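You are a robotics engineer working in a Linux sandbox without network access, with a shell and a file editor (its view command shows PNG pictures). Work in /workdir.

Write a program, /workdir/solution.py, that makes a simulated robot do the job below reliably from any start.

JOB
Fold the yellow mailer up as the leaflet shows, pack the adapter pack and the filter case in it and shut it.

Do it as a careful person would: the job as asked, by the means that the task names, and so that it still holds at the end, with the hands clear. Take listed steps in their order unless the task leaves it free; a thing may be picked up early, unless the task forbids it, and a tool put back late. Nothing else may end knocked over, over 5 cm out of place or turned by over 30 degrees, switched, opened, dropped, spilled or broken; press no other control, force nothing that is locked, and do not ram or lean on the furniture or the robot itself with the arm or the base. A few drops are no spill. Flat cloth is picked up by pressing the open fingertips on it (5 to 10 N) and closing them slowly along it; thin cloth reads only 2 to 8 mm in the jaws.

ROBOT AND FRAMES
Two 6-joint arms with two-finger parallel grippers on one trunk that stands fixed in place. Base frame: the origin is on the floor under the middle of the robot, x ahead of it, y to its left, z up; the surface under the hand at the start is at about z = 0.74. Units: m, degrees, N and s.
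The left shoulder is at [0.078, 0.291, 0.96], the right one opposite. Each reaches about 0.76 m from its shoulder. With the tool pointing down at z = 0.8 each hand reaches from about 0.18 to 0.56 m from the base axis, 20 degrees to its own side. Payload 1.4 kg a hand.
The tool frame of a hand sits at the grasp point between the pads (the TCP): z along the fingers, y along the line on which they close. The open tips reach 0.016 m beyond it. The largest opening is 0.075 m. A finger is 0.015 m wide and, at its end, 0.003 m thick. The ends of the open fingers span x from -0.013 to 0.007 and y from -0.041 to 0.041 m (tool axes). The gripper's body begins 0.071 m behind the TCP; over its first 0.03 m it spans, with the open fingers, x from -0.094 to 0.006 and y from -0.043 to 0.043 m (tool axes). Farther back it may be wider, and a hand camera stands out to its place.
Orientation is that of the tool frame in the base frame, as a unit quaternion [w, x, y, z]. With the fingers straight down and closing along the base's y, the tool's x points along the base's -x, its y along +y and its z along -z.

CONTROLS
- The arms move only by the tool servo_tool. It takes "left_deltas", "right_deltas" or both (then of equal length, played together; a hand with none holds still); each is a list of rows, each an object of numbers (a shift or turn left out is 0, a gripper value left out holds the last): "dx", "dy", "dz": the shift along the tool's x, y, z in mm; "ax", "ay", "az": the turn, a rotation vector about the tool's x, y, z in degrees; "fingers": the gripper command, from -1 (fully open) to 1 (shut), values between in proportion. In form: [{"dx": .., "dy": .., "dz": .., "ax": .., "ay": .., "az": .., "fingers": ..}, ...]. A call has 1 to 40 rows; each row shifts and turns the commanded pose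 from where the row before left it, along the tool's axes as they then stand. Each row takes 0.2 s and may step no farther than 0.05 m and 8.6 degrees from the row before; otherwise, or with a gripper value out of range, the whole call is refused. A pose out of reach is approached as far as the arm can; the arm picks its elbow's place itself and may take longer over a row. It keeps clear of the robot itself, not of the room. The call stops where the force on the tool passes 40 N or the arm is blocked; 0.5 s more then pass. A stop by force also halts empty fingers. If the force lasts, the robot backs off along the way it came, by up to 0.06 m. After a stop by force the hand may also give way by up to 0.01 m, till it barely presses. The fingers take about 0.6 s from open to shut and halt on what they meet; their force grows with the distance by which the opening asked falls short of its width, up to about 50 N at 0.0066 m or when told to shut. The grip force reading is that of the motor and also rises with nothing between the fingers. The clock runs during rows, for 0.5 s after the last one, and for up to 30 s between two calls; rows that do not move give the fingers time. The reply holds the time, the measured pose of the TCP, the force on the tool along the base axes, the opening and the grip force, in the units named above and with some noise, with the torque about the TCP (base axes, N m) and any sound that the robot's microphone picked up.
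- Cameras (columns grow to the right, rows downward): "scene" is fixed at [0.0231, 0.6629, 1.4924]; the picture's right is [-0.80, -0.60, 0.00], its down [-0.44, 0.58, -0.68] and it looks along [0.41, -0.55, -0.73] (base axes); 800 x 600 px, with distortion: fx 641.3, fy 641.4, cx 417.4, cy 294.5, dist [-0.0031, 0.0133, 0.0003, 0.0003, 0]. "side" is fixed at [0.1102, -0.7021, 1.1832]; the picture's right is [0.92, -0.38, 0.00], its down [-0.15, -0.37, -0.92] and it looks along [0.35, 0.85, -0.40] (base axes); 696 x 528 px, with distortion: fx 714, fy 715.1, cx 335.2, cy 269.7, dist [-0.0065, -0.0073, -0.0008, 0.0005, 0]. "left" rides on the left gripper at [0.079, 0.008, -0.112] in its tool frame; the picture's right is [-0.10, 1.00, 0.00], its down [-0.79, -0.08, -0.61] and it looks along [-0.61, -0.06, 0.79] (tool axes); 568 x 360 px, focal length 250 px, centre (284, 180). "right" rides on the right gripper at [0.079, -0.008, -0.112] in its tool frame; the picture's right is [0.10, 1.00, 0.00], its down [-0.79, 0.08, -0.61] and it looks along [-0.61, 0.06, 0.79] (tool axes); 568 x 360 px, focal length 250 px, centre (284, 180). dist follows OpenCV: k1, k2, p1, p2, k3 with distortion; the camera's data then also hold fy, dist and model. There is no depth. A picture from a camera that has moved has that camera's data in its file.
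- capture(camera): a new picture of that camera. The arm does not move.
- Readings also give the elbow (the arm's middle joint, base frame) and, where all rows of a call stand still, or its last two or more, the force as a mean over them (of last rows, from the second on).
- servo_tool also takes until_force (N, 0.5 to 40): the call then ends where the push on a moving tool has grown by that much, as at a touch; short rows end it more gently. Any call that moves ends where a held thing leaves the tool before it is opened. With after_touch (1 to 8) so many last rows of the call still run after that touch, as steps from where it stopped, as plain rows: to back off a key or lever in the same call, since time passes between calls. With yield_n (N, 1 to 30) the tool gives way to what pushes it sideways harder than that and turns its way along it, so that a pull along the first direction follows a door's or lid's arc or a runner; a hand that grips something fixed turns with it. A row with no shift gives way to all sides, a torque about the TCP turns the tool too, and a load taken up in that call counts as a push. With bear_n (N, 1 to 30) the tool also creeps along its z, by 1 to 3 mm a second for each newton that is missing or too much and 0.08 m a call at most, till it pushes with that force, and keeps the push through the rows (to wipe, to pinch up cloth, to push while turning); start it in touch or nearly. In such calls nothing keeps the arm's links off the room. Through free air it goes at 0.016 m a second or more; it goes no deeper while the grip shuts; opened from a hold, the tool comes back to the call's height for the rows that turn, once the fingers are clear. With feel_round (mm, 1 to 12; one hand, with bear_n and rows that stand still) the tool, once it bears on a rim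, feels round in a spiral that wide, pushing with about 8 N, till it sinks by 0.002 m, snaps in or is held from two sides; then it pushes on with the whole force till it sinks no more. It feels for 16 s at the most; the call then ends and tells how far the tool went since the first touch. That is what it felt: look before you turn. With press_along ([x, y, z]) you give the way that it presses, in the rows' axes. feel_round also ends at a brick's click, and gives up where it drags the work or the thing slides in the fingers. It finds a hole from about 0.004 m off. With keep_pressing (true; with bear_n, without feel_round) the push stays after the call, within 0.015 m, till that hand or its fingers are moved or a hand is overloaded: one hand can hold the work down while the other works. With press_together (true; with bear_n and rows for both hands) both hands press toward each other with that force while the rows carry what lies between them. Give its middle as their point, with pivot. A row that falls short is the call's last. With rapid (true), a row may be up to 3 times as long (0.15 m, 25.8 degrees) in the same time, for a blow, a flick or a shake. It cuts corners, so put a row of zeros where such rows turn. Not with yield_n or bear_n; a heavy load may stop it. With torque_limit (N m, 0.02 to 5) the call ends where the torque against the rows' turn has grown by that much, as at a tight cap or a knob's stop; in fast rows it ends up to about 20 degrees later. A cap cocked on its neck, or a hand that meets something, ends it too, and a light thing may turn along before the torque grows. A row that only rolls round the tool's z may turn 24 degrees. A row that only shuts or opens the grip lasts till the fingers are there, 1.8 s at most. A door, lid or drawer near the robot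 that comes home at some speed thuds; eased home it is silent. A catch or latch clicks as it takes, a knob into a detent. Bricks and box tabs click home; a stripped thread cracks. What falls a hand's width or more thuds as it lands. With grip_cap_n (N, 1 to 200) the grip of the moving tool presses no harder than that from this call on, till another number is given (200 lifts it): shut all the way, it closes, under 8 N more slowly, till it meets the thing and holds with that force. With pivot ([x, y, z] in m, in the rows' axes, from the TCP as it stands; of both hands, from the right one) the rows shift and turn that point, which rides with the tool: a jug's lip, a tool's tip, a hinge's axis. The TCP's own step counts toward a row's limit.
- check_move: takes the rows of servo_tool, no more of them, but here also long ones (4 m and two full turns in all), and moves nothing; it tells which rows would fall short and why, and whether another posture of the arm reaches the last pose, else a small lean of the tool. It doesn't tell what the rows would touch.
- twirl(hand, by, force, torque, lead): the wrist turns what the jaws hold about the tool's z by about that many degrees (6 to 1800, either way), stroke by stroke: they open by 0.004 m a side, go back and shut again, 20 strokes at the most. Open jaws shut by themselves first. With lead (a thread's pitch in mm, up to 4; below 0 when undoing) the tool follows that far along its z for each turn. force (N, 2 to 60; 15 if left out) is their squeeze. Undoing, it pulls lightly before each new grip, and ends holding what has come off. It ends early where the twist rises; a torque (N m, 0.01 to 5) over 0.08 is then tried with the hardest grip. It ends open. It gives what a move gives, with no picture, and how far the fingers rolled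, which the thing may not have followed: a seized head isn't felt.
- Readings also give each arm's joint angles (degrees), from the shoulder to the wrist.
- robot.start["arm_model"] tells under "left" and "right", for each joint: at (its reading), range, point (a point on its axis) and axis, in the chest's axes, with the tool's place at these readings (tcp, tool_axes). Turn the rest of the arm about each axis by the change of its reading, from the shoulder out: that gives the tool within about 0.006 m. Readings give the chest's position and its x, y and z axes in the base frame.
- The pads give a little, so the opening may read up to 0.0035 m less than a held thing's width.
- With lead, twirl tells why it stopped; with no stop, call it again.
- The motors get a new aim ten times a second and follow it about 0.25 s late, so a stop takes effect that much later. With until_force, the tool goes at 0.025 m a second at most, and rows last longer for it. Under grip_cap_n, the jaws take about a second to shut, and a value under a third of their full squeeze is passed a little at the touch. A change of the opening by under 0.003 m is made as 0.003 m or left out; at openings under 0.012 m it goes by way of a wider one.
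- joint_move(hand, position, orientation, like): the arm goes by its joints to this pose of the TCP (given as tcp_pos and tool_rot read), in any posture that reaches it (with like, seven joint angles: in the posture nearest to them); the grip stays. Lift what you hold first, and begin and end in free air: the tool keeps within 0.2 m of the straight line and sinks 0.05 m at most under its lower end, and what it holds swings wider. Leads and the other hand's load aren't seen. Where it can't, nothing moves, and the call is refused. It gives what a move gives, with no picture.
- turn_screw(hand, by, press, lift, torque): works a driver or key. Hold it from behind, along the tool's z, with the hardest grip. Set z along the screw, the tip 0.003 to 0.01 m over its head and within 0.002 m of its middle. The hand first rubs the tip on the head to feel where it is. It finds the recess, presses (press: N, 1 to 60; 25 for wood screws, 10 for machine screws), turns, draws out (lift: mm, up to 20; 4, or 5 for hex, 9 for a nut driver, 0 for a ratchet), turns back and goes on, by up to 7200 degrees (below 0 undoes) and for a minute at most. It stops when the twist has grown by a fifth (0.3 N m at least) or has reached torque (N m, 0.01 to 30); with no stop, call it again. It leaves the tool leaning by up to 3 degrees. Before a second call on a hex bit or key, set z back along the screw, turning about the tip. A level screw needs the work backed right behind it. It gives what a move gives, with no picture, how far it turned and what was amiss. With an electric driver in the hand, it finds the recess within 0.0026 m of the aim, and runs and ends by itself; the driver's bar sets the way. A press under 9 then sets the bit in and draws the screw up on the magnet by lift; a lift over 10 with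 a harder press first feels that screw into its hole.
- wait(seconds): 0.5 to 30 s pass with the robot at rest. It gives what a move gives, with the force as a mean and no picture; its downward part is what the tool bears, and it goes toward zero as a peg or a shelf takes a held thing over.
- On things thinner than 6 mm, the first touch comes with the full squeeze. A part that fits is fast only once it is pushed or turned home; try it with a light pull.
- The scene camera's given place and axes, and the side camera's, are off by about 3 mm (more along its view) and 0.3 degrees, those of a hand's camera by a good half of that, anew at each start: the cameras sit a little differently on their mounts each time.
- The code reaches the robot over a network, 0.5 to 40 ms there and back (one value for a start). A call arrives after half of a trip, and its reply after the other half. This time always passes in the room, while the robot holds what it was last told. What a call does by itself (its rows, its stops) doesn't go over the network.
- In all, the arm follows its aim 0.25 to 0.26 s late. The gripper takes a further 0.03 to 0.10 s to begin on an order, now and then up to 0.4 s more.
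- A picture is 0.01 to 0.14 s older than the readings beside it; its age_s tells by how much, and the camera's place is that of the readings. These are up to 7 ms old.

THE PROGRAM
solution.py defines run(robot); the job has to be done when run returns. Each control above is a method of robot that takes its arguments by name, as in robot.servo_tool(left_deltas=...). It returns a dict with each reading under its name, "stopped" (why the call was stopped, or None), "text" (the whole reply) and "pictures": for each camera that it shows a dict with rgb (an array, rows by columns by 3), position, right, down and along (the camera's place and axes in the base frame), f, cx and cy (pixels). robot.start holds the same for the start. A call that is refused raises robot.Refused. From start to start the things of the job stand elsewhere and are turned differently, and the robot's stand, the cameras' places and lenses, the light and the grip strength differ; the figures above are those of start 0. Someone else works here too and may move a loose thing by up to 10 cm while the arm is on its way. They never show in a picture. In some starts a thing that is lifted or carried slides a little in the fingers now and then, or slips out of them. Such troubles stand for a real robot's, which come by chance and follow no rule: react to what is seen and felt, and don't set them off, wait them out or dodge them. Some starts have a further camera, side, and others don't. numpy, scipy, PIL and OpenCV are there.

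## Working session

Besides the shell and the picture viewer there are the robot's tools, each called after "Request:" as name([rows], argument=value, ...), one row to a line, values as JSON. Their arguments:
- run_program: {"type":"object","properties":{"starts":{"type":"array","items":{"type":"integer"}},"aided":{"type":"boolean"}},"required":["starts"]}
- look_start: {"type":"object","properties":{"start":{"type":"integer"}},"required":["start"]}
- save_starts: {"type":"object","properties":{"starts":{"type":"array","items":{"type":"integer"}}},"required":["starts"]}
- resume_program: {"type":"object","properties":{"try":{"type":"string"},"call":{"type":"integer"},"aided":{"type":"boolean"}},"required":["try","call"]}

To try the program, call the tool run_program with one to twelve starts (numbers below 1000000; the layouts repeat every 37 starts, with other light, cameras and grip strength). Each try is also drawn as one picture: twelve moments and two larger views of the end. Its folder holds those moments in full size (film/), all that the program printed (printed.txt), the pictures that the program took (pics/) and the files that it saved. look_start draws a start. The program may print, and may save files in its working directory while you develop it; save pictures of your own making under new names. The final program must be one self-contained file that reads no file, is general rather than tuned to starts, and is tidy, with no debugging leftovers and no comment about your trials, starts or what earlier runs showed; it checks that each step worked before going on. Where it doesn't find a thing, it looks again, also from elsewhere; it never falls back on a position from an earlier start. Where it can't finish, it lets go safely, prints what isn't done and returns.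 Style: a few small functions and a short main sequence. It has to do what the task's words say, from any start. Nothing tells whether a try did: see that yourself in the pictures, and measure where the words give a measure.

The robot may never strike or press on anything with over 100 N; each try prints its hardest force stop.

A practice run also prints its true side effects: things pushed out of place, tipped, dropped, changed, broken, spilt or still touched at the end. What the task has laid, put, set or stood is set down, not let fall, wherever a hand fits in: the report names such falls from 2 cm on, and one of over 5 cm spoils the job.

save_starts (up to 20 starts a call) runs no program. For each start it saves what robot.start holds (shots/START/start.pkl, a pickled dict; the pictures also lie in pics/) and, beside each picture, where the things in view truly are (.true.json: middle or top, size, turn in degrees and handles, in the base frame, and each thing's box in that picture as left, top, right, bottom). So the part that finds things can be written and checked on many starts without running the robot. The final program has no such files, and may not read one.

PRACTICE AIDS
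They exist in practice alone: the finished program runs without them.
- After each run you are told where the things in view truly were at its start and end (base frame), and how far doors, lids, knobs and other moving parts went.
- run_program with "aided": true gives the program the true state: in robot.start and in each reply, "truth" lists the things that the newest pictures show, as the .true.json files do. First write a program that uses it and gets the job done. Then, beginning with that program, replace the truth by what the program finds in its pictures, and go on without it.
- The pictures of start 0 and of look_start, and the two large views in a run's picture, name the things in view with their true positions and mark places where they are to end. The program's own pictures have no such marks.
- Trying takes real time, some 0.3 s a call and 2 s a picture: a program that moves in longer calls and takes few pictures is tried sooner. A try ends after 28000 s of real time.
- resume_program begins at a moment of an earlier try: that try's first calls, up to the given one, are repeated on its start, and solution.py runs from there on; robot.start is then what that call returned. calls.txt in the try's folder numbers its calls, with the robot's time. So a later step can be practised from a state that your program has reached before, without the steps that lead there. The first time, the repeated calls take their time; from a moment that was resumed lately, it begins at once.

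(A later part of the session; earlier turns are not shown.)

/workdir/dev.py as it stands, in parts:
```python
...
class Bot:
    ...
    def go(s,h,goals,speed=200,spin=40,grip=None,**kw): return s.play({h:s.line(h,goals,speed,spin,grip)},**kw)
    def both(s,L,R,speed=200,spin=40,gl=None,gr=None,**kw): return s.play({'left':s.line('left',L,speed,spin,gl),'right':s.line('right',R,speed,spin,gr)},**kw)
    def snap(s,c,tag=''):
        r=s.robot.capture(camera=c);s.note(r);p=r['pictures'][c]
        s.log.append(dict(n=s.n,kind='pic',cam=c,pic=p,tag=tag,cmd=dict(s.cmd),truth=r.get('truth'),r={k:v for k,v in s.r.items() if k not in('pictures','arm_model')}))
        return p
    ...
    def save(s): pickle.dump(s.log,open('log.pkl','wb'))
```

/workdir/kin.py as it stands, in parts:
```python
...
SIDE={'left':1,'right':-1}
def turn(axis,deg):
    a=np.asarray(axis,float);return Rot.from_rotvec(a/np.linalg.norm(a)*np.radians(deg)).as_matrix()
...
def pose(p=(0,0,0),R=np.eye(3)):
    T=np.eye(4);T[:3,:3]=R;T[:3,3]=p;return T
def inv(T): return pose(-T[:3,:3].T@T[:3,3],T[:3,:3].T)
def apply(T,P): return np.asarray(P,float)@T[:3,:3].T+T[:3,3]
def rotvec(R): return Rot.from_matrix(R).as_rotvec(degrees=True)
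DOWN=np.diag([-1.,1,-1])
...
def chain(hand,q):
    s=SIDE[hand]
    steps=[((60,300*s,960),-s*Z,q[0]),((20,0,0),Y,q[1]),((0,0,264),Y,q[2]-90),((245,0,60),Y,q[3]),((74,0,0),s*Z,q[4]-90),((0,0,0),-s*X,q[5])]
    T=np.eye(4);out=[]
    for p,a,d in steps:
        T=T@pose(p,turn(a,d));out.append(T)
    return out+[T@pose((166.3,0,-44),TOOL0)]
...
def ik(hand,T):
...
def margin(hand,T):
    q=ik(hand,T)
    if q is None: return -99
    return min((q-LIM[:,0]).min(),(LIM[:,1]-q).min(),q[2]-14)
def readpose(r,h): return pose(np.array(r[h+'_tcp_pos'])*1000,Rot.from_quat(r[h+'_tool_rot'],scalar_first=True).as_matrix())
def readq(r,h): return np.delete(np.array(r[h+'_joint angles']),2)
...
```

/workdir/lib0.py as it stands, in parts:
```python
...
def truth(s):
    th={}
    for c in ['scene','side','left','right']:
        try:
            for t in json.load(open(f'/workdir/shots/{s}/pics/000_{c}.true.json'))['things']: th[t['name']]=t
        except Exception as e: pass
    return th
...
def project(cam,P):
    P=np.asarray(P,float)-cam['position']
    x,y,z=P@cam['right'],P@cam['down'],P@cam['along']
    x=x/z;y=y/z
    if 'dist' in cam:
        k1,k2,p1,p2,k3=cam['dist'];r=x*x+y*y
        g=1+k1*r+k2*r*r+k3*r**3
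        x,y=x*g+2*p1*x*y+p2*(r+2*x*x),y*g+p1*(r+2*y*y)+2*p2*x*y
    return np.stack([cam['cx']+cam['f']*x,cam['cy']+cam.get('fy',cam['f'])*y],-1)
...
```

```bash
cd /workdir; cat > blank0.py <<'E'
import numpy as np,cv2
from kin import *
from scipy.ndimage import map_coordinates
from scipy.optimize import least_squares
HALF=[(-106.5,0),(-109.7,7.8),(-117.5,11),(-117.5,85),(-115.5,85.5),(-114,113),(-99.5,137.5),(-63,137.5),(-59,133),(-59,88),(-57.5,88),(-57.5,149.5),(-54,149.5),(-51,216),(-41,216),(-38,219.5),(-22,219.5),(-19,216),
      (19,216),(22,219.5),(38,219.5),(41,216),(51,216),(54,149.5),(57.5,149.5),(57.5,88),(59,88),(59,133),(63,137.5),(99.5,137.5),(114,113),(115.5,85.5),(118,85),(119,78),(121.5,89),(127,99),(138,111),(152,121),(170,130),(203,130),(221,77.5),(227.5,77.5),(227.5,73),(264,72.5),(273,70),(279,64),(281.5,55),(281.5,0)]
OUT=np.array(HALF+[(x,-y) for x,y in HALF[-2:0:-1]],float)
def yellowness(rgb):
    f=cv2.GaussianBlur(rgb.astype(np.float32),(0,0),0.7)
    return (np.minimum(f[...,0],f[...,1]*1.25)-f[...,2])/(f[...,0]+f[...,1]+30)*2
def campose(cam): return pose(np.array(cam['position'])*1000,Rot.from_matrix(np.array([cam['right'],cam['down'],cam['along']]).T).as_matrix())
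def proj(cam,P):
    z=np.maximum(P[...,2],1);x=P[...,0]/z;y=P[...,1]/z
    if 'dist' in cam:
        k1,k2,p1,p2,k3=cam['dist'];r=x*x+y*y
        g=1+k1*r+k2*r*r+k3*r**3
        x,y=x*g+2*p1*x*y+p2*(r+2*x*x),y*g+p1*(r+2*y*y)+2*p2*x*y
    return np.stack([cam['cx']-.5+cam['f']*x,cam['cy']-.5+cam.get('fy',cam['f'])*y],-1)
def samples(step=4):
    P=[];N=[]
    for a,b in zip(OUT,np.roll(OUT,-1,0)):
        L=np.linalg.norm(b-a)
        if L<8 or (abs(a[0]-b[0])<.1 and 57<abs(a[0])<60): continue
        d=(b-a)/L
        for t in np.arange(3,L-2,step): P.append([*(a+t*d),0]);N.append([-d[1],d[0],0])
    return np.array(P),np.array(N)
SP,SN=samples()
def delta(v): return pose(v[:3],Rot.from_rotvec(v[3:],degrees=True).as_matrix())
def edges(cam,Yl,C,reach):
    """C: blank -> camera"""
    Pc=apply(C,SP);u=proj(cam,Pc);t=proj(cam,apply(C,SP+np.cross(SN,Z)))-u;n=np.stack([-t[:,1],t[:,0]],1);n/=np.linalg.norm(n,axis=1)[:,None]+1e-9
    n*=np.sign(((proj(cam,apply(C,SP+SN))-u)*n).sum(1))[:,None]
    s=np.arange(-reach-3,reach+3.1,.5);q=u[:,None]+s[None,:,None]*n[:,None]
    H,W=Yl.shape;ok=(Pc[:,2]>20)&(q[...,0].min(1)>0)&(q[...,0].max(1)<W-1)&(q[...,1].min(1)>0)&(q[...,1].max(1)<H-1)
    G=cam['rgb'].astype(np.float32)
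    prof=map_coordinates(Yl,[q[...,1],q[...,0]],order=1,mode='nearest');br=map_coordinates(G[...,2],[q[...,1],q[...,0]],order=1,mode='nearest')
    rb=map_coordinates((G[...,0]+G[...,1])/2-G[...,2],[q[...,1],q[...,0]],order=1,mode='nearest')
    g=rb[:,4:-8]-rb[:,8:-4];k=np.argmax(g*(1-.3*np.abs(s[6:-6])/reach),1);i=np.arange(len(k));k=k+6
    ok&=(prof[i,k-5]>.4)&(prof[i,k+6]<.25)
    hi=rb[i,k-5];lo=rb[i,k+5];w=np.stack([rb[i,k+j] for j in range(-4,5)],1)
    off=s[k]-2.25+.5*np.clip((w-lo[:,None])/(hi-lo+1e-6)[:,None],0,1).sum(1)
    return ok,u+off[:,None]*n,n
def fit(cam,C,sched=(30,20,12,8,5,3,3)):
    Yl=yellowness(cam['rgb'])
    for reach in sched:
        ok,u,n=edges(cam,Yl,C,reach)
        f=lambda v:((proj(cam,apply(delta(v)@C,SP[ok]))-u[ok])*n[ok]).sum(1)
        r=least_squares(f,np.zeros(6),loss='cauchy',f_scale=reach/6);C=delta(r.x)@C
    return C,ok.sum(),np.median(np.abs(r.fun))
def draw(cam,C):
    im=cam['rgb'][...,::-1].copy();cv2.polylines(im,[np.round(proj(cam,apply(C,OUT@np.eye(2,3)))*16).astype(np.int32)],True,(255,0,255),1,cv2.LINE_AA,4);return im
E
cat > cal1.py <<'E'
import pickle
from blank0 import *
np.set_printoptions(precision=1,suppress=True,linewidth=200)
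log=pickle.load(open('runs/004_start0/log.pkl','rb'))
M=pose((394.7,176,742.3),turn(Z,10.2))
ims=[];out=[]
for e in log:
    if e['kind']!='pic':continue
    cam=e['pic'];h=e['cam'];Tc=campose(cam);C0=inv(Tc)@M
    C,n,res=fit(cam,C0)
    Tt=readpose(e['r'],h);true=M@inv(C)@inv(Tc)@Tt
    print(h[0],n,round(res,2),'q',readq(e['r'],h),'dp',true[:3,3]-Tt[:3,3],'dr',rotvec(true[:3,:3]@Tt[:3,:3].T))
    ims.append(draw(cam,C));out.append((h,readq(e['r'],h),Tt,true,cam,C))
pickle.dump(out,open('cal1.pkl','wb'))
cv2.imwrite('v/a.png',np.vstack([np.hstack([ims[k] for k in r]) for r in [(0,4,8),(12,28,14),(18,22,26)]]))
E
python3 cal1.py
```

```text
l 141 0.15 q [ 25.8  57.9  52.9  74.4 109.4  26.8] dp [-2.2 -4.3 -0.9] dr [-0.9 -3.3  2.6]
l 182 0.13 q [ 38.7  42.6  74.   63.5 110.4  10.9] dp [-5.5 -3.6 -1.6] dr [-1.1 -2.7  2.6]
l 199 0.11 q [  9.1  10.3 123.8  22.3  86.3  -8.8] dp [-5.   0.5  2.6] dr [-1.  -2.   2.7]
l 200 0.11 q [ 11.9  37.1  63.6  76.9  78.6 -36.9] dp [-2.9  3.3  1.3] dr [-0.2 -1.9  2.7]
l 172 0.12 q [ 26.3  34.1  84.9  56.6  98.2 -36.8] dp [-6.  -0.5  0.2] dr [-0.9 -2.7  2.7]
l 205 0.11 q [ 29.9  27.5  83.9  72.6  96.4 -43. ] dp [-5.5  0.2 -0.5] dr [-0.7 -2.8  2.7]
l 166 0.1 q [ 26.6  27.5 101.7  40.  106.2  55.4] dp [-1.7 -3.3  2.6] dr [-1.3 -2.6  2.7]
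l 152 0.13 q [21.9 36.2 83.2 52.2 97.3 61.6] dp [-0.5 -4.   2.5] dr [-0.6 -2.4  2.7]
l 210 0.13 q [  3.4  14.9 118.9  35.5  70.2  35.6] dp [-2.3 -2.   4.1] dr [ 0.  -1.4  2.6]
l 193 0.11 q [ -7.   19.5 113.   37.1  66.1  26.8] dp [-2.9  1.1  4. ] dr [-0.3 -1.4  2.5]
l 185 0.16 q [-4.  26.5 97.7 60.1 75.7 47. ] dp [0.  0.3 1.6] dr [ 0.5 -2.1  2.7]
l 208 0.15 q [-6.  20.9 95.8 67.9 73.6 55.6] dp [0.2 0.4 1. ] dr [ 0.3 -1.9  2.4]
l 213 0.12 q [20.6 25.7 88.1 59.6 94.6 95.1] dp [ 0.9 -5.1  3. ] dr [-0.5 -2.5  2.6]
l 153 0.16 q [-13.6  43.2  99.8  48.3  47.7  25.9] dp [-1.7  1.3  2.8] dr [ 0.7 -0.9  2. ]
r 178 0.11 q [40.8 61.3 46.8 50.9 79.8 55.2] dp [-0.2 -5.4 -7.8] dr [-4.6 -2.7  4.9]
r 214 0.12 q [46.1 37.8 70.9 55.4 85.2 69.5] dp [-0.1 -3.9 -6.7] dr [-4.6 -2.5  5.6]
r 114 0.19 q [43.2 68.4 44.  35.2 80.2 64.8] dp [ -1.8  -3.8 -11.7] dr [-5.3 -3.3  4.1]
r 181 0.11 q [42.6 41.3 84.4 22.6 86.2 60.7] dp [ -0.7  -5.3 -10.1] dr [-5.3 -2.8  4.5]
r 174 0.12 q [33.4 52.6 63.1 40.9 63.6 63. ] dp [ -0.   -4.  -10.9] dr [-3.8 -3.4  4.4]
r 215 0.09 q [35.5 51.9 58.1 53.  61.7 36.8] dp [ 2.5 -5.9 -9.5] dr [-3.4 -3.4  4.6]
r 176 0.1 q [40.2 64.3 33.3 56.7 67.7 40.9] dp [ -4.6  -8.4 -21.4] dr [-5.1 -2.3  4.6]
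r 209 0.11 q [47.3 41.8 76.  33.1 86.3 33.9] dp [ 3.5 -4.1 -5.1] dr [-5.  -3.3  4.3]
r 275 0.11 q [52.7 21.8 97.  34.5 94.2 43.9] dp [ 3.2 -6.7 -5.4] dr [-5.5 -2.9  4.6]
r 155 0.08 q [43.5 64.4 40.4 58.1 81.6 17.8] dp [ 1.4 -8.6 -9.2] dr [-4.8 -2.2  5.3]
r 199 0.09 q [43.8 44.1 68.1 40.2 67.5 22.8] dp [  4.3  -5.7 -11.1] dr [-4.2 -4.1  4.1]
r 197 0.1 q [41.9 58.5 53.3 42.7 60.4  6.7] dp [  3.6  -3.9 -10.6] dr [-3.6 -4.4  4. ]
r 196 0.09 q [ 67.8  63.5  27.5  71.8 109.6 -18.9] dp [ 5.2 -6.3 -2. ] dr [-5.9 -3.   5.2]
r 134 0.11 q [ 60.6  59.4  53.2  34.9 104.5 -40.7] dp [10.4  4.1 11. ] dr [-3.8 -4.9  3.6]
l 118 0.14 q [ 18.2  38.9 103.1  38.   89.5  18. ] dp [-2.4 -0.8  0.4] dr [-0.1 -2.4  3. ]
```

View /workdir/v/a.png

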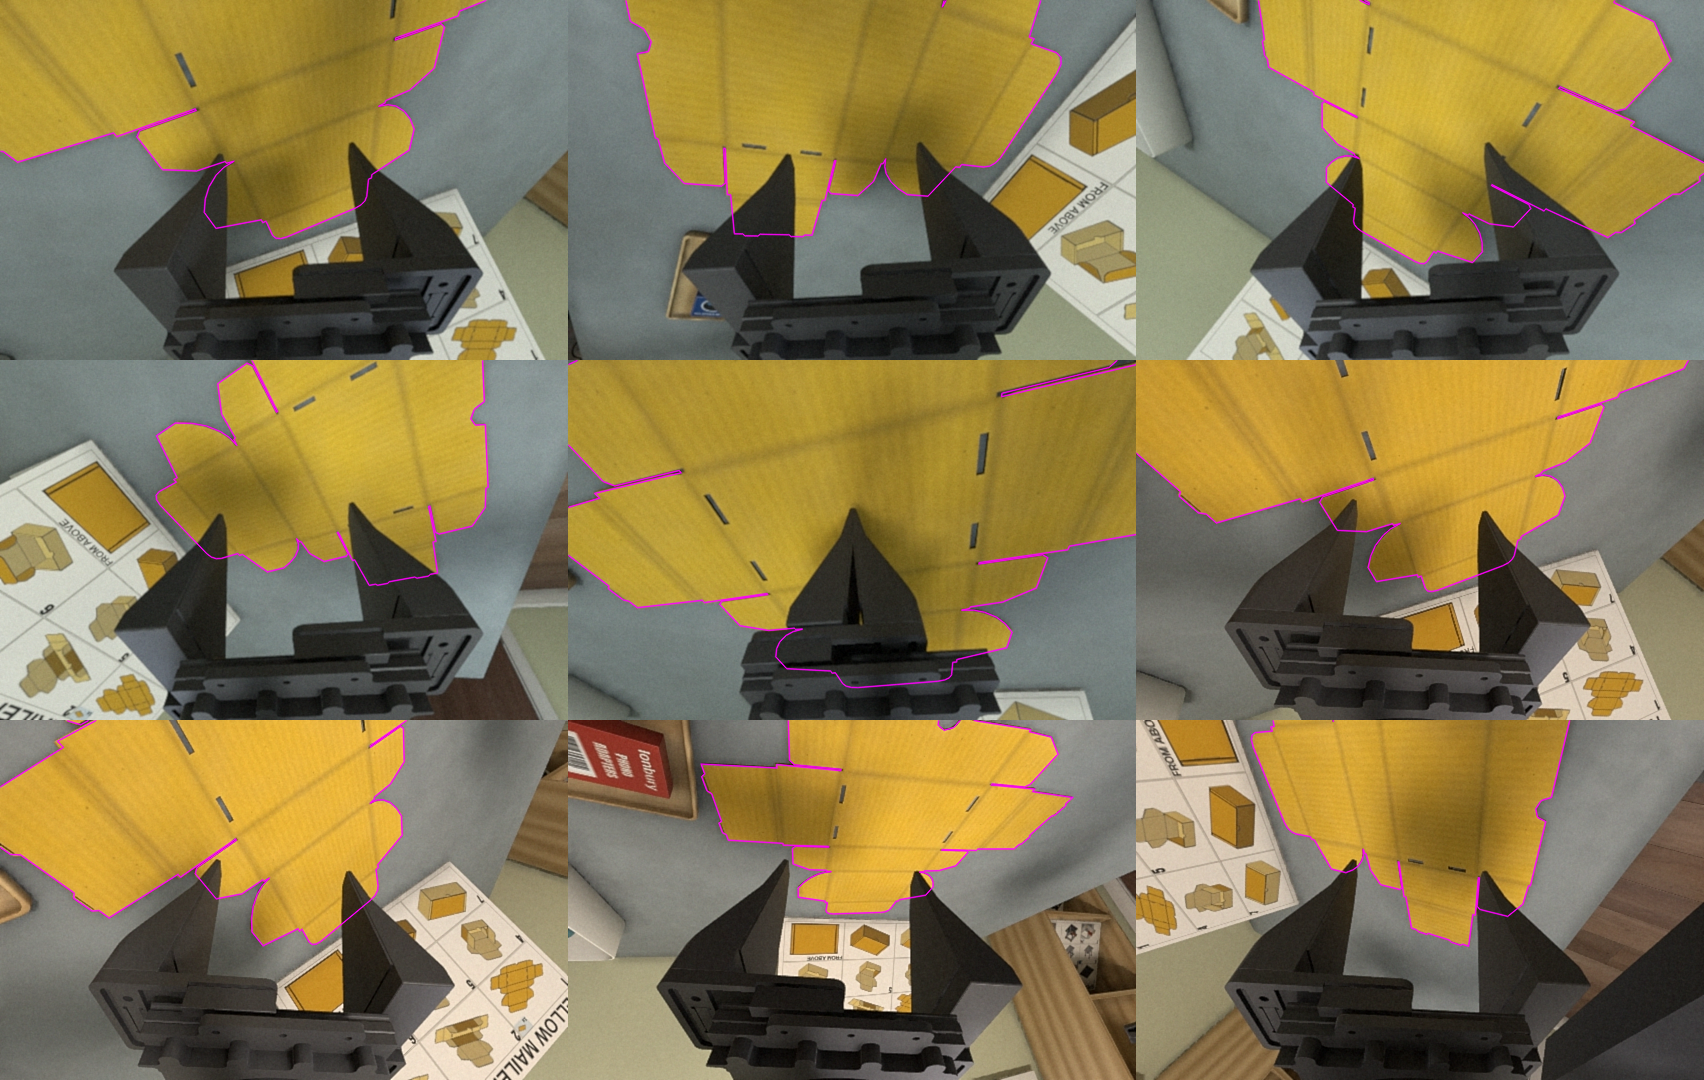

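```bash
cd /workdir; cat > cal2.py <<'E'
import pickle
from blank0 import *
np.set_printoptions(precision=2,suppress=True,linewidth=200)
out=pickle.load(open('cal1.pkl','rb'))
def grav(h,q):
    ch=chain(h,q);s=SIDE[h]
    ax=[-s*Z,Y,Y,Y,s*Z,-s*X]
    com=[(0.12,(0,0,0)),(1.24,(0,0,130)),(0.85,(120,0,54)),(0.46,(55,0,55)),(0.35,(35,0,0)),(0.55,(70,0,0))]
    t=np.zeros(6)
    for j in range(6):
        for k in range(j,6):
            t[j]+=np.cross(apply(ch[k],com[k][1])-ch[j][:3,3],[0,0,-9.81*com[k][0]])@(ch[j][:3,:3]@ax[j])/1000
    return t
for h in SIDE:
    D=[o for o in out if o[0]==h]
    for o in D:
        print(h[0],ik(h,o[3])-ik(h,o[2]),grav(h,o[1]))
    def res(v,mode):
        r=[]
        for o in D:
            q=ik(h,o[2]);g=grav(h,q)
            dq=v[:6].copy()
            if mode>0: dq+=v[12:18]*g
            if mode>1: dq+=v[18:24]*np.tanh(g/0.1)
            if mode>2: dq+=v[24:30]*(q-[20,40,80,50,90,20])/100
            T=fk(h,q+dq)@delta(v[6:12]);E=inv(T)@o[3]
            r+=[*E[:3,3],*rotvec(E[:3,:3])*3]
        return np.r_[r,v[6:9]/2,v[9:12]/.3,v[12:]/5]
    for mode in range(4):
        r=least_squares(res,np.zeros(30),args=(mode,),loss='soft_l1');e=r.fun[:len(D)*6].reshape(-1,6)
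        print(mode,r.x.reshape(5,6)[:2+mode].round(2).tolist(),'rms',e.std(0))
    print(e)
E
python3 cal2.py
```

```text
l [ 0.53 -3.56  6.26 -4.96  0.47  3.33] [ 0.   10.75  4.56  0.12 -0.16  0.  ]
l [ 0.88 -2.2   3.87 -3.12  0.9   3.75] [ 0.    9.57  4.62  0.25 -0.17  0.  ]
l [-0.02 -2.9   3.41 -2.83  0.56  2.71] [0.   6.03 4.72 0.79 0.03 0.  ]
l [-0.44 -3.34  4.91 -3.88  0.33  2.32] [0.   9.14 4.73 0.31 0.1  0.  ]
l [ 0.45 -3.02  4.66 -3.95  0.69  3.15] [ 0.    8.79  4.69  0.35 -0.07  0.  ]
l [ 0.43 -3.04  4.22 -3.57  0.64  3.21] [ 0.    7.95  4.58  0.15 -0.06 -0.  ]
l [ 0.66 -2.21  2.98 -2.71  0.72  3.38] [ 0.    7.97  4.6   0.5  -0.14 -0.  ]
l [ 0.72 -2.27  3.26 -3.03  0.92  3.38] [ 0.    9.1   4.78  0.45 -0.06  0.  ]
l [ 0.41 -2.88  2.72 -2.25  0.74  3.14] [ 0.    6.32  4.45  0.5   0.17 -0.  ]
l [-0.52 -2.8   3.07 -2.52 -0.04  2.22] [0.   6.92 4.48 0.49 0.2  0.  ]
l [-0.18 -2.8   3.28 -3.2   0.23  2.62] [0.   7.64 4.38 0.14 0.12 0.  ]
l [-0.24 -2.55  2.9  -2.89  0.    2.27] [0.   7.12 4.51 0.14 0.14 0.  ]
l [ 1.04 -1.97  2.48 -2.68  0.94  3.58] [ 0.    7.99  4.82  0.41 -0.04 -0.  ]
l [-0.42 -2.59  3.3  -3.25  0.22  2.23] [ 0.    8.56  3.56 -0.01  0.33  0.  ]
l [ 0.22 -2.42  3.81 -3.74  0.71  3.17] [0.   8.45 3.86 0.25 0.   0.  ]
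0 [[-0.12, -1.66, 3.26, -3.79, 0.33, 2.59], [2.42, -1.39, -5.21, -0.07, -0.15, 0.02]] rms [1.89 1.66 1.18 0.99 0.52 0.45]
1 [[0.0, -3.05, 1.82, -3.78, 0.42, 2.74], [2.31, -0.86, -4.98, -0.06, -0.04, 0.01], [-0.0, 0.15, 0.35, -0.21, 0.12, 0.0]] rms [1.48 1.41 1.04 0.93 0.73 0.42]
2 [[0.01, -2.99, 2.31, -4.29, 0.44, 2.76], [2.2, -0.89, -5.36, -0.06, -0.07, 0.01], [0.0, 0.15, 0.25, -0.69, -1.91, -0.0], [0.0, -0.0, -0.0, 0.65, 0.37, 0.0]] rms [1.37 1.26 1.02 0.96 0.82 0.41]
3 [[0.08, -3.02, 3.96, -4.09, 0.4, 2.73], [3.04, -0.72, -1.78, -0.16, 0.1, 0.01], [0.0, 0.1, -0.13, 0.87, -0.58, -0.0], [0.0, -0.0, 0.0, 0.29, 0.09, 0.0], [2.01, 0.19, -0.82, 0.37, 0.53, -0.29]] rms [0.76 0.97 0.84 0.64 0.84 0.81]
[[ 1.08  0.21 -0.51  1.21 -1.34 -1.28]
 [ 0.66 -1.    0.99 -0.93  0.93 -1.05]
 [-0.09  0.18  0.36  0.25  0.8   0.54]
 [ 0.74  0.9  -1.23 -0.11 -1.1   0.81]
 [-0.52 -2.18  0.84 -0.21 -0.08 -0.08]
 [-0.24 -1.98  0.35  0.14  0.35 -0.45]
 [-0.57  0.22  0.32 -0.62 -0.06 -0.59]
 [-0.01 -0.44  0.03 -0.16 -1.23 -0.5 ]
 [ 0.35 -1.26 -0.51 -1.27  0.42  0.1 ]
 [-0.68  0.51 -1.08  0.67  1.04  0.79]
 [-0.28  0.46 -0.91  0.65 -0.06  0.77]
 [ 0.05  0.76 -0.83  0.34  0.85  1.48]
 [ 2.21  0.04 -0.05  0.33 -1.45 -0.39]
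 [-0.02  0.01  0.21 -0.54  0.5   1.06]
 [-0.75  1.09  1.92 -0.54 -0.17 -0.8 ]]
r [ 0.88  2.81 -5.2   4.25  3.57 -5.69] [ 0.   11.58  5.18  0.73  0.08  0.  ]
r [ 1.11  2.35 -3.64  3.2   3.6  -5.58] [ 0.    9.54  5.07  0.62  0.04 -0.  ]
r [ 0.99  2.88 -5.23  4.41  3.64 -5.9 ] [ 0.   12.17  5.38  0.96  0.07  0.  ]
r [ 0.87  1.45 -1.9   2.29  3.13 -6.1 ] [ 0.    9.96  5.14  0.95  0.03 -0.  ]
r [ 0.69  1.87 -3.2   3.11  3.28 -5.94] [ 0.   10.96  5.15  0.76  0.2   0.  ]
r [ 0.6   2.17 -3.77  3.41  3.41 -5.76] [ 0.   10.82  5.07  0.63  0.23 -0.  ]
r [ 0.86  3.51 -4.39  4.53  3.36 -5.97] [ 0.   11.79  5.21  0.81  0.17  0.  ]
r [ 0.93  1.81 -3.12  2.96  3.52 -5.73] [ 0.   10.13  5.26  0.9   0.03 -0.  ]
r [ 0.93  1.67 -2.09  2.47  3.53 -5.78] [ 0.    7.91  5.19  0.85 -0.03 -0.  ]
r [ 0.78  3.16 -4.92  4.14  3.59 -5.79] [ 0.   11.68  5.09  0.65  0.07  0.  ]
r [ 0.75  1.86 -2.68  2.9   3.76 -5.99] [ 0.   10.36  5.28  0.85  0.17 -0.  ]
r [ 0.86  2.12 -3.57  3.37  3.75 -5.88] [ 0.   11.46  5.23  0.8   0.22  0.  ]
r [ 0.65  1.61 -1.38  1.85  3.52 -6.14] [ 0.   11.47  4.93  0.64 -0.16  0.  ]
r [ 0.53  1.81 -4.21  1.64  3.54 -6.13] [ 0.   11.66  5.37  0.95 -0.11 -0.  ]
0 [[0.75, 1.78, -2.67, 2.44, 3.34, -5.83], [1.1, -0.23, -0.13, 0.34, 0.23, 0.0]] rms [2.66 3.65 2.4  1.36 1.77 0.83]
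1 [[0.86, 2.14, 12.97, 0.97, 3.35, -5.75], [1.62, -1.59, -0.12, 0.33, 0.16, 0.02], [0.0, 0.0, -3.18, 2.52, 0.38, 0.0]] rms [2.2  2.83 2.32 1.44 1.66 0.74]
2 [[0.86, 2.15, 12.96, 0.94, 3.34, -5.74], [1.75, -1.66, -0.1, 0.33, 0.19, 0.02], [-0.0, 0.0, -3.19, 2.55, -0.87, -0.0], [0.0, -0.0, 0.0, 0.0, 0.27, 0.0]] rms [2.17 2.83 2.32 1.45 1.64 0.75]
3 [[0.66, 10.63, 9.36, -1.75, 3.19, -5.62], [1.66, -2.69, 0.5, 0.6, 0.24, 0.03], [0.0, -0.89, -2.4, 6.05, -0.87, -0.0], [-0.0, 0.0, 0.0, 0.0, 0.24, -0.0], [0.89, 8.58, 1.39, 5.33, 0.16, -0.33]] rms [1.53 2.66 2.25 1.01 1.34 0.57]
[[-1.77  2.25 -1.44  0.04 -0.31  0.17]
 [-0.4   2.16 -0.08  0.28 -0.7  -0.07]
 [-0.42  0.82  0.89  0.45 -0.47 -0.56]
 [ 1.15 -0.93 -0.75 -0.97  0.25 -1.11]
 [-0.96  0.08 -1.35 -0.08  0.02  0.46]
 [-1.3   0.61 -2.62 -0.19  0.32  1.07]
 [ 3.05 -4.2   7.19  1.33  3.14  0.72]
 [ 0.19  0.99  0.4  -0.44  0.04 -0.33]
 [ 0.39 -0.6  -0.26 -0.26 -0.65 -0.37]
 [ 0.39  0.29  0.03 -0.2   1.68 -0.14]
 [ 2.6  -2.66  2.34  0.61  1.21  0.06]
 [ 1.6   0.63 -0.07 -0.05  1.41  0.02]
 [-0.03 -1.82  1.91 -0.18 -0.66 -0.4 ]
 [-2.56 -8.09 -0.18  3.38 -2.78  0.79]]
```

```bash
cd /workdir; cat > solution.py <<'E'
import sys;sys.path.insert(0,'/workdir')
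from dev import *
def run(robot):
    b=Bot(robot)
    m=b.truth['yellow mailer'];c=np.array(m['centre'])*1000
    rng=np.random.default_rng(2)
    def sample(h):
        while True:
            R=turn(Z,rng.uniform(-100,100)-40*SIDE[h])@turn(X,rng.uniform(-40,40))@turn(Y,rng.uniform(-45,35))@DOWN
            look=R@turn(Y,-18)@Z
            tgt=c+[rng.uniform(0,70),rng.uniform(-40,40),0]
            p=tgt-look*rng.uniform(200,330)-R@[79,0,-112]
            T=pose(p,R)
            if p[2]>800 and p[2]<950 and margin(h,T)>8 and p[0]>250 and p[0]<480 and apply(T,[90,0,-112])[0]>200: return T
    park={'left':pose((300,350,950),DOWN),'right':pose((300,-350,950),DOWN)}
    for h in ['left','right']:
        o='right' if h=='left' else 'left'
        b.go(o,park[o])
        Ts=[sample(h) for i in range(20)]
        while Ts:
            Ts.sort(key=lambda T:np.abs(ik(h,T)-ik(h,b.cmd[h])).max())
            T=Ts.pop(0);b.go(h,[T,T,T]);b.snap(h)
    b.both(park['left'],park['right']);b.snap('scene');b.snap('side')
    b.save()
E
```

```text
(no output)
```

Request:
run_program(starts=[34], aided=true)

```text
start 34: the program ran to its end; ended at 88 s after 85 calls; force stops 0; side effects: none; picture: runs/005_start34/film.png
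truly, at the start (base frame, m): yellow mailer middle [0.371, 0.017, 0.741], turned -87.0 degrees; adapter pack middle [0.537, -0.299, 0.753], turned -126.0 degrees; yellow mailer inside top [0.375, 0.017, 0.743], turned -87.0 degrees; filter case middle [0.463, -0.247, 0.752], turned -126.0 degrees; yellow mailer front wall middle [0.284, 0.012, 0.741], turned to 0.0 degrees (shut 90.0, open 0.0); yellow mailer left front ear middle [0.279, 0.122, 0.741], turned to -0.0 degrees (shut 90.0, open 0.0); yellow mailer left outer wall middle [0.364, 0.136, 0.741], turned to -0.0 degrees (shut 90.0, open 0.0); yellow mailer right front ear middle [0.291, -0.097, 0.741], turned to -0.0 degrees (shut 90.0, open 0.0); yellow mailer left wall top middle [0.362, 0.17, 0.741], turned to 0.0 degrees (shut 90.0, open 0.0); yellow mailer left inner wall middle [0.36, 0.203, 0.741], turned to 0.0 degrees (shut 90.0, open 0.0); yellow mailer right outer wall middle [0.377, -0.102, 0.741], turned to -0.0 degrees (shut 90.0, open 0.0); yellow mailer back wall middle [0.458, 0.022, 0.741], turned to -0.0 degrees (shut 90.0, open 0.0); yellow mailer left back ear middle [0.45, 0.132, 0.741], turned to 0.0 degrees (shut 90.0, open 0.0); yellow mailer right wall top middle [0.379, -0.135, 0.741], turned to 0.0 degrees (shut 90.0, open 0.0); yellow mailer right back ear middle [0.462, -0.088, 0.741], turned to 0.0 degrees (shut 90.0, open 0.0); yellow mailer right inner wall middle [0.381, -0.169, 0.741], turned to 0.0 degrees (shut 90.0, open 0.0)
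truly, at the end (base frame, m): yellow mailer middle [0.371, 0.017, 0.741], turned -87.0 degrees; adapter pack middle [0.537, -0.299, 0.753], turned -126.0 degrees; yellow mailer inside top [0.375, 0.017, 0.743], turned -87.0 degrees; filter case middle [0.463, -0.247, 0.752], turned -126.0 degrees; yellow mailer left inner wall middle [0.36, 0.203, 0.741], turned to 0.0 degrees (shut 90.0, open 0.0); yellow mailer left wall top middle [0.362, 0.17, 0.741], turned to 0.0 degrees (shut 90.0, open 0.0); yellow mailer right inner wall middle [0.381, -0.169, 0.741], turned to 0.0 degrees (shut 90.0, open 0.0); goods tray middle [0.5, -0.273, 0.746], turned -126.0 degrees; yellow mailer left outer wall middle [0.364, 0.136, 0.741], turned to -0.0 degrees (shut 90.0, open 0.0); yellow mailer right wall top middle [0.379, -0.135, 0.741], turned to 0.0 degrees (shut 90.0, open 0.0); yellow mailer left front ear middle [0.279, 0.122, 0.741], turned to -0.0 degrees (shut 90.0, open 0.0); yellow mailer right front ear middle [0.291, -0.097, 0.741], turned to -0.0 degrees (shut 90.0, open 0.0); yellow mailer right outer wall middle [0.377, -0.102, 0.741], turned to -0.0 degrees (shut 90.0, open 0.0); yellow mailer left back ear middle [0.45, 0.132, 0.741], turned to 0.0 degrees (shut 90.0, open 0.0); yellow mailer right back ear middle [0.462, -0.088, 0.741], turned to 0.0 degrees (shut 90.0, open 0.0); yellow mailer left lid wing middle [0.538, 0.126, 0.741], turned to 0.0 degrees (shut 90.0, open 0.0)
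truly, parts that move: yellow mailer front wall turns from 90 (shut) to 0 (open) degrees: 0 at the start, 0 to 0 on the way, 0 at the end; yellow mailer left front ear turns from 90 (shut) to 0 (open) degrees: -0 at the start, -0 to -0 on the way, -0 at the end; yellow mailer left outer wall turns from 90 (shut) to 0 (open) degrees: -0 at the start, -0 to -0 on the way, -0 at the end; yellow mailer right front ear turns from 90 (shut) to 0 (open) degrees: -0 at the start, -0 to -0 on the way, -0 at the end; yellow mailer left wall top turns from 90 (shut) to 0 (open) degrees: 0 at the start, 0 to 0 on the way, 0 at the end; yellow mailer left inner wall turns from 90 (shut) to 0 (open) degrees: 0 at the start, 0 to 0 on the way, 0 at the end; yellow mailer right outer wall turns from 90 (shut) to 0 (open) degrees: -0 at the start, -0 to -0 on the way, -0 at the end; yellow mailer back wall turns from 90 (shut) to 0 (open) degrees: -0 at the start, -0 to -0 on the way, -0 at the end
```

```bash
cd /workdir; cat > cal3.py <<'E'
import pickle
from blank0 import *
import blank0
np.set_printoptions(precision=2,suppress=True,linewidth=200)
log=pickle.load(open('runs/005_start34/log.pkl','rb'))
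M=pose((370.8,17,742.6),turn(Z,3.2))
out=[]
for e in log:
    if e['kind']!='pic' or e['cam'] not in SIDE:continue
    cam=e['pic'];h=e['cam'];Tc=campose(cam);C0=inv(Tc)@M
    C,n,res=fit(cam,C0,(40,30,20,12,8,5,3,3))
    Tt=readpose(e['r'],h)
    out.append([h,ik(h,Tt),Tt,None,cam,C,n,res,ik(h,e['cmd'][h])])
# refine the outline: alternate
for it in range(3):
    S=np.zeros(len(SP));W=np.zeros(len(SP))
    for o in out:
        if o[7]>.25: continue
        cam,C=o[4],o[5];ok,u,n=edges(cam,yellowness(cam['rgb']),C,3)
        p=proj(cam,apply(C,blank0.SP));g=((proj(cam,apply(C,blank0.SP+SN))-p)*n).sum(1);d=((u-p)*n).sum(1)
        ok&=np.abs(d)<2
        S+=ok*d*g;W+=ok*g*g
    d=S/(W+.5)
    blank0.SP+=d[:,None]*SN
    for o in out: o[5],o[6],o[7]=fit(o[4],o[5],(3,))
k=4
u,v=np.meshgrid(np.arange(250*k)/k-20,np.arange(420*k)/k-290)
acc=0;ws=0
for o in out:
    if o[7]>.25: continue
    cam,C=o[4],o[5]
    for sg in (1,-1):
        P=apply(C,np.stack([-v,sg*u,0*u],-1));px=proj(cam,P).astype(np.float32)
        im=cv2.remap(cam['rgb'],px[...,0],px[...,1],cv2.INTER_CUBIC).astype(float)
        w=(px[...,0]>2)*(px[...,0]<565)*(px[...,1]>2)*(px[...,1]<140)*(100/np.maximum(P[...,2],1))**6
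        acc=acc+im*w[...,None];ws=ws+w
im=np.clip(acc/(ws[...,None]+1e-12),0,255).astype('uint8')[...,::-1].copy()
cv2.polylines(im,[np.round(np.stack([OUT[:,1]+20,290-OUT[:,0]],1)*k*16).astype(np.int32)],True,(255,0,255),1,cv2.LINE_AA,4)
cv2.imwrite('v/a.png',np.rot90(im))
for o in out:
    o[3]=M@inv(o[5])@inv(campose(o[4]))@o[2];h=o[0]
    print(h[0],o[6],round(o[7],2),o[1].round(),ik(h,o[3])-o[1],o[8]-o[1])
pickle.dump(out,open('cal1.pkl','wb'));np.save('sp.npy',blank0.SP)
E
python3 cal3.py
```

```text
l 238 0.06 [ 54.  29.  88.  55. 112.  78.] [ 1.38 -1.65  2.63 -3.46  0.62  2.6 ] [-0.19  0.42 -0.42  0.02  0.09 -0.35]
l 214 0.04 [ 51.  37.  82.  62. 110. 108.] [ 1.49 -2.01  3.53 -4.24  0.42  2.51] [-0.14  0.13 -0.06  0.14 -0.44  0.08]
l 137 0.05 [27. 39. 93. 37. 80. 82.] [ 0.55 -2.49  4.33 -5.18  0.61  1.61] [-0.04  0.26 -0.06 -0.53 -0.37 -0.25]
l 163 0.04 [ 24.  26. 115.  21.  78.  74.] [ 0.84 -2.3   3.56 -4.61  0.7   1.64] [-0.33 -0.28  0.02  0.02 -0.4  -0.56]
l 150 0.04 [  9.  25. 130.  -2.  56.  63.] [ 0.2  -2.16  3.25 -4.48  0.4   1.12] [-0.17  0.19  0.02 -0.43 -0.43 -0.15]
l 146 0.04 [  9.  33. 123.   3.  51.  62.] [ 0.13 -2.08  3.53 -4.88  0.46  1.18] [-0.05  0.17 -0.55  0.79 -0.29 -0.51]
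l 175 0.06 [ 30.  18. 126.   4.  72.  25.] [ 1.06 -2.16  2.94 -4.17  1.    1.73] [-0.13 -0.21 -0.2   0.41  0.   -0.07]
l 169 0.04 [ 15.  26. 125.   1.  47.   3.] [ 0.5  -2.21  3.31 -4.72  0.7   1.45] [-0.1   0.08 -0.38  0.64 -0.56 -0.33]
l 236 0.05 [ 15.  11. 124.  26.  57. -21.] [ 0.65 -2.81  3.34 -4.29  0.72  1.72] [ 0.19 -0.33 -0.05  0.2   0.28  0.22]
l 190 0.05 [ 27.  20. 126.   4.  63. -36.] [ 1.03 -2.27  3.17 -4.57  1.16  1.98] [ 0.14 -0.29  0.08  0.02  0.15 -0.08]
l 168 0.05 [ 46.  -4. 160. -25.  93. -47.] [ 2.71 -2.1   2.02 -3.06  2.28  2.47] [ 0.18 -0.25  0.16  0.23  0.27 -0.09]
l 154 0.04 [ 58.  33. 100.  32. 119. -43.] [ 1.42 -1.13  2.28 -3.5   0.82  2.66] [ 0.14 -0.4   0.61 -0.01  0.11  0.14]
l 132 0.04 [ 59.  41.  93.  26. 119. -25.] [ 1.28 -1.03  2.25 -3.6   0.88  2.37] [ 0.5  -0.42  0.73 -0.52  0.41  0.37]
l 213 0.05 [ 44.  24.  97.  46. 102. -12.] [ 1.34 -1.93  2.94 -3.9   0.78  2.35] [-0.05 -0.43 -0.73  1.03 -0.39  0.13]
l 138 0.05 [ 60.  59.  60.  61. 128.  -3.] [ 1.28 -1.41  3.35 -4.04  0.45  2.65] [-0.16  0.19  0.27 -0.49  0.28  0.01]
l 180 0.06 [29. 58. 52. 76. 82. 54.] [ 0.65 -4.15  8.06 -7.33  0.54  1.83] [ 0.01 -0.12  0.12 -0.29 -0.32  0.22]
l 212 0.05 [ 37.   1. 127.  25.  92.  88.] [ 1.39 -2.5   2.41 -3.09  1.03  2.12] [-0.03  0.27 -0.45  0.18  0.24 -0.15]
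l 227 0.05 [ 15.  46.  64.  76.  60. -44.] [ 0.7  -3.96  6.84 -6.77  0.47  1.68] [ 0.01  0.21 -0.35  0.25  0.24  0.05]
l 171 0.04 [ 24.  40.  83.  52.  60. -76.] [ 0.91 -3.07  5.29 -6.13  0.79  2.24] [ 0.03  0.45 -0.77  0.19 -0.21 -0.  ]
l 161 0.06 [ 43.  25.  99.  46.  85. -88.] [ 1.7  -2.21  3.57 -4.77  0.93  2.6 ] [ 0.02  0.18  0.   -0.14 -0.09 -0.17]
r 210 0.05 [ 19.  31.  95.  39.  52. -22.] [-0.05  0.62 -0.81  0.98 -0.3  -1.41] [-0.13  0.01 -0.3   0.12 -0.14 -0.29]
r 231 0.04 [ 17.  25. 109.  34.  45. -41.] [-0.01  0.6  -0.66  0.94 -0.3  -1.51] [ 0.11 -0.03  0.33 -0.63 -0.15  0.38]
r 211 0.04 [ 24.  27. 115.  14.  55. -59.] [-0.21  0.47 -0.42  0.89 -0.15 -1.47] [ 0.36  0.32 -0.18 -0.19  0.35  0.16]
r 182 0.03 [ 37.  32.  93.  36.  76. -45.] [-0.13  0.7  -0.5   0.83 -0.17 -1.58] [ 0.11  0.11 -0.32  0.37  0.03  0.39]
r 152 0.05 [ 52.  41.  73.  63.  96. -65.] [-0.23  0.78 -0.36  0.62 -0.21 -1.44] [-0.06  0.04 -0.19  0.18  0.13 -0.1 ]
r 162 0.04 [ 66.  42.  78.  55. 120. -47.] [-0.33  0.83 -0.07  0.29 -0.24 -1.61] [-0.23  0.17 -0.56  0.54  0.1  -0.01]
r 142 0.05 [ 57.  48.  79.  40. 119. -25.] [-0.3   1.07 -0.51  0.45 -0.28 -1.59] [ 0.07  0.15 -0.67  0.51  0.13  0.21]
r 153 0.06 [ 63.  58.  64.  53. 123. -11.] [-0.36  1.2  -0.75  0.52 -0.25 -1.65] [-0.18 -0.24  0.33 -0.23  0.02 -0.03]
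r 207 0.06 [50. 39. 76. 53. 95. -5.] [-0.08  1.05 -0.67  0.66 -0.05 -1.45] [ 0.05 -0.05  0.08 -0.05 -0.22  0.13]
r 206 0.06 [34. 51. 49. 79. 78. -2.] [-0.25  1.27 -1.69  1.1  -0.22 -1.39] [-0.15  0.18  0.02  0.08 -0.33 -0.09]
r 200 0.04 [ 50.  20. 110.  21.  99. -14.] [-0.16  0.91 -0.37  0.54 -0.38 -1.67] [-0.1  -0.13  0.25 -0.2   0.16 -0.31]
r 175 0.04 [ 58.   8. 135.   1. 103. -62.] [-0.55  0.92  0.17 -0.03 -0.4  -1.96] [-0.02 -0.18  0.27 -0.38 -0.15 -0.16]
r 138 0.04 [ 39.  19. 131.  -5.  73. -99.] [-0.48  0.72 -0.05  0.42 -0.14 -1.81] [-0.09  0.14 -0.52  0.84 -0.37 -0.13]
r 190 0.04 [ 23.   2. 149. -13.  61. -72.] [-0.18  0.75 -0.12  0.31 -0.21 -1.58] [-0.03  0.08  0.17 -0.62 -0.19  0.41]
r 203 0.04 [ 28.  19. 105.  38.  65. -72.] [-0.21  0.47 -0.14  0.54 -0.09 -1.36] [ 0.13 -0.12  0.46 -0.6   0.08  0.28]
r 172 0.07 [ 33.  16. 131.  -2.  84.  63.] [-0.52  0.88 -0.88  0.84 -0.4  -1.81] [-0.09 -0.21 -0.01 -0.01 -0.09  0.25]
r 188 0.05 [20. 23. 99. 48. 69. 70.] [-0.15  0.87 -0.94  0.62 -0.3  -1.43] [ 0.24  0.19 -0.17  0.01 -0.18  0.28]
r 180 0.06 [33. 43. 80. 54. 80. 82.] [-0.39  1.12 -1.24  0.73 -0.11 -1.52] [ 0.08  0.42 -0.64  0.2   0.19  0.32]
r 156 0.06 [ 52.  48.  74.  48. 122.  64.] [-0.3   1.27 -1.25  0.73 -0.32 -1.76] [-0.08  0.42 -0.69  0.23  0.1  -0.12]
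r 229 0.06 [ 64.  32.  94.  48. 130. 109.] [-0.56  0.88 -0.3  -0.05 -0.15 -2.12] [-0.05 -0.36  0.11  0.25  0.02  0.2 ]
```

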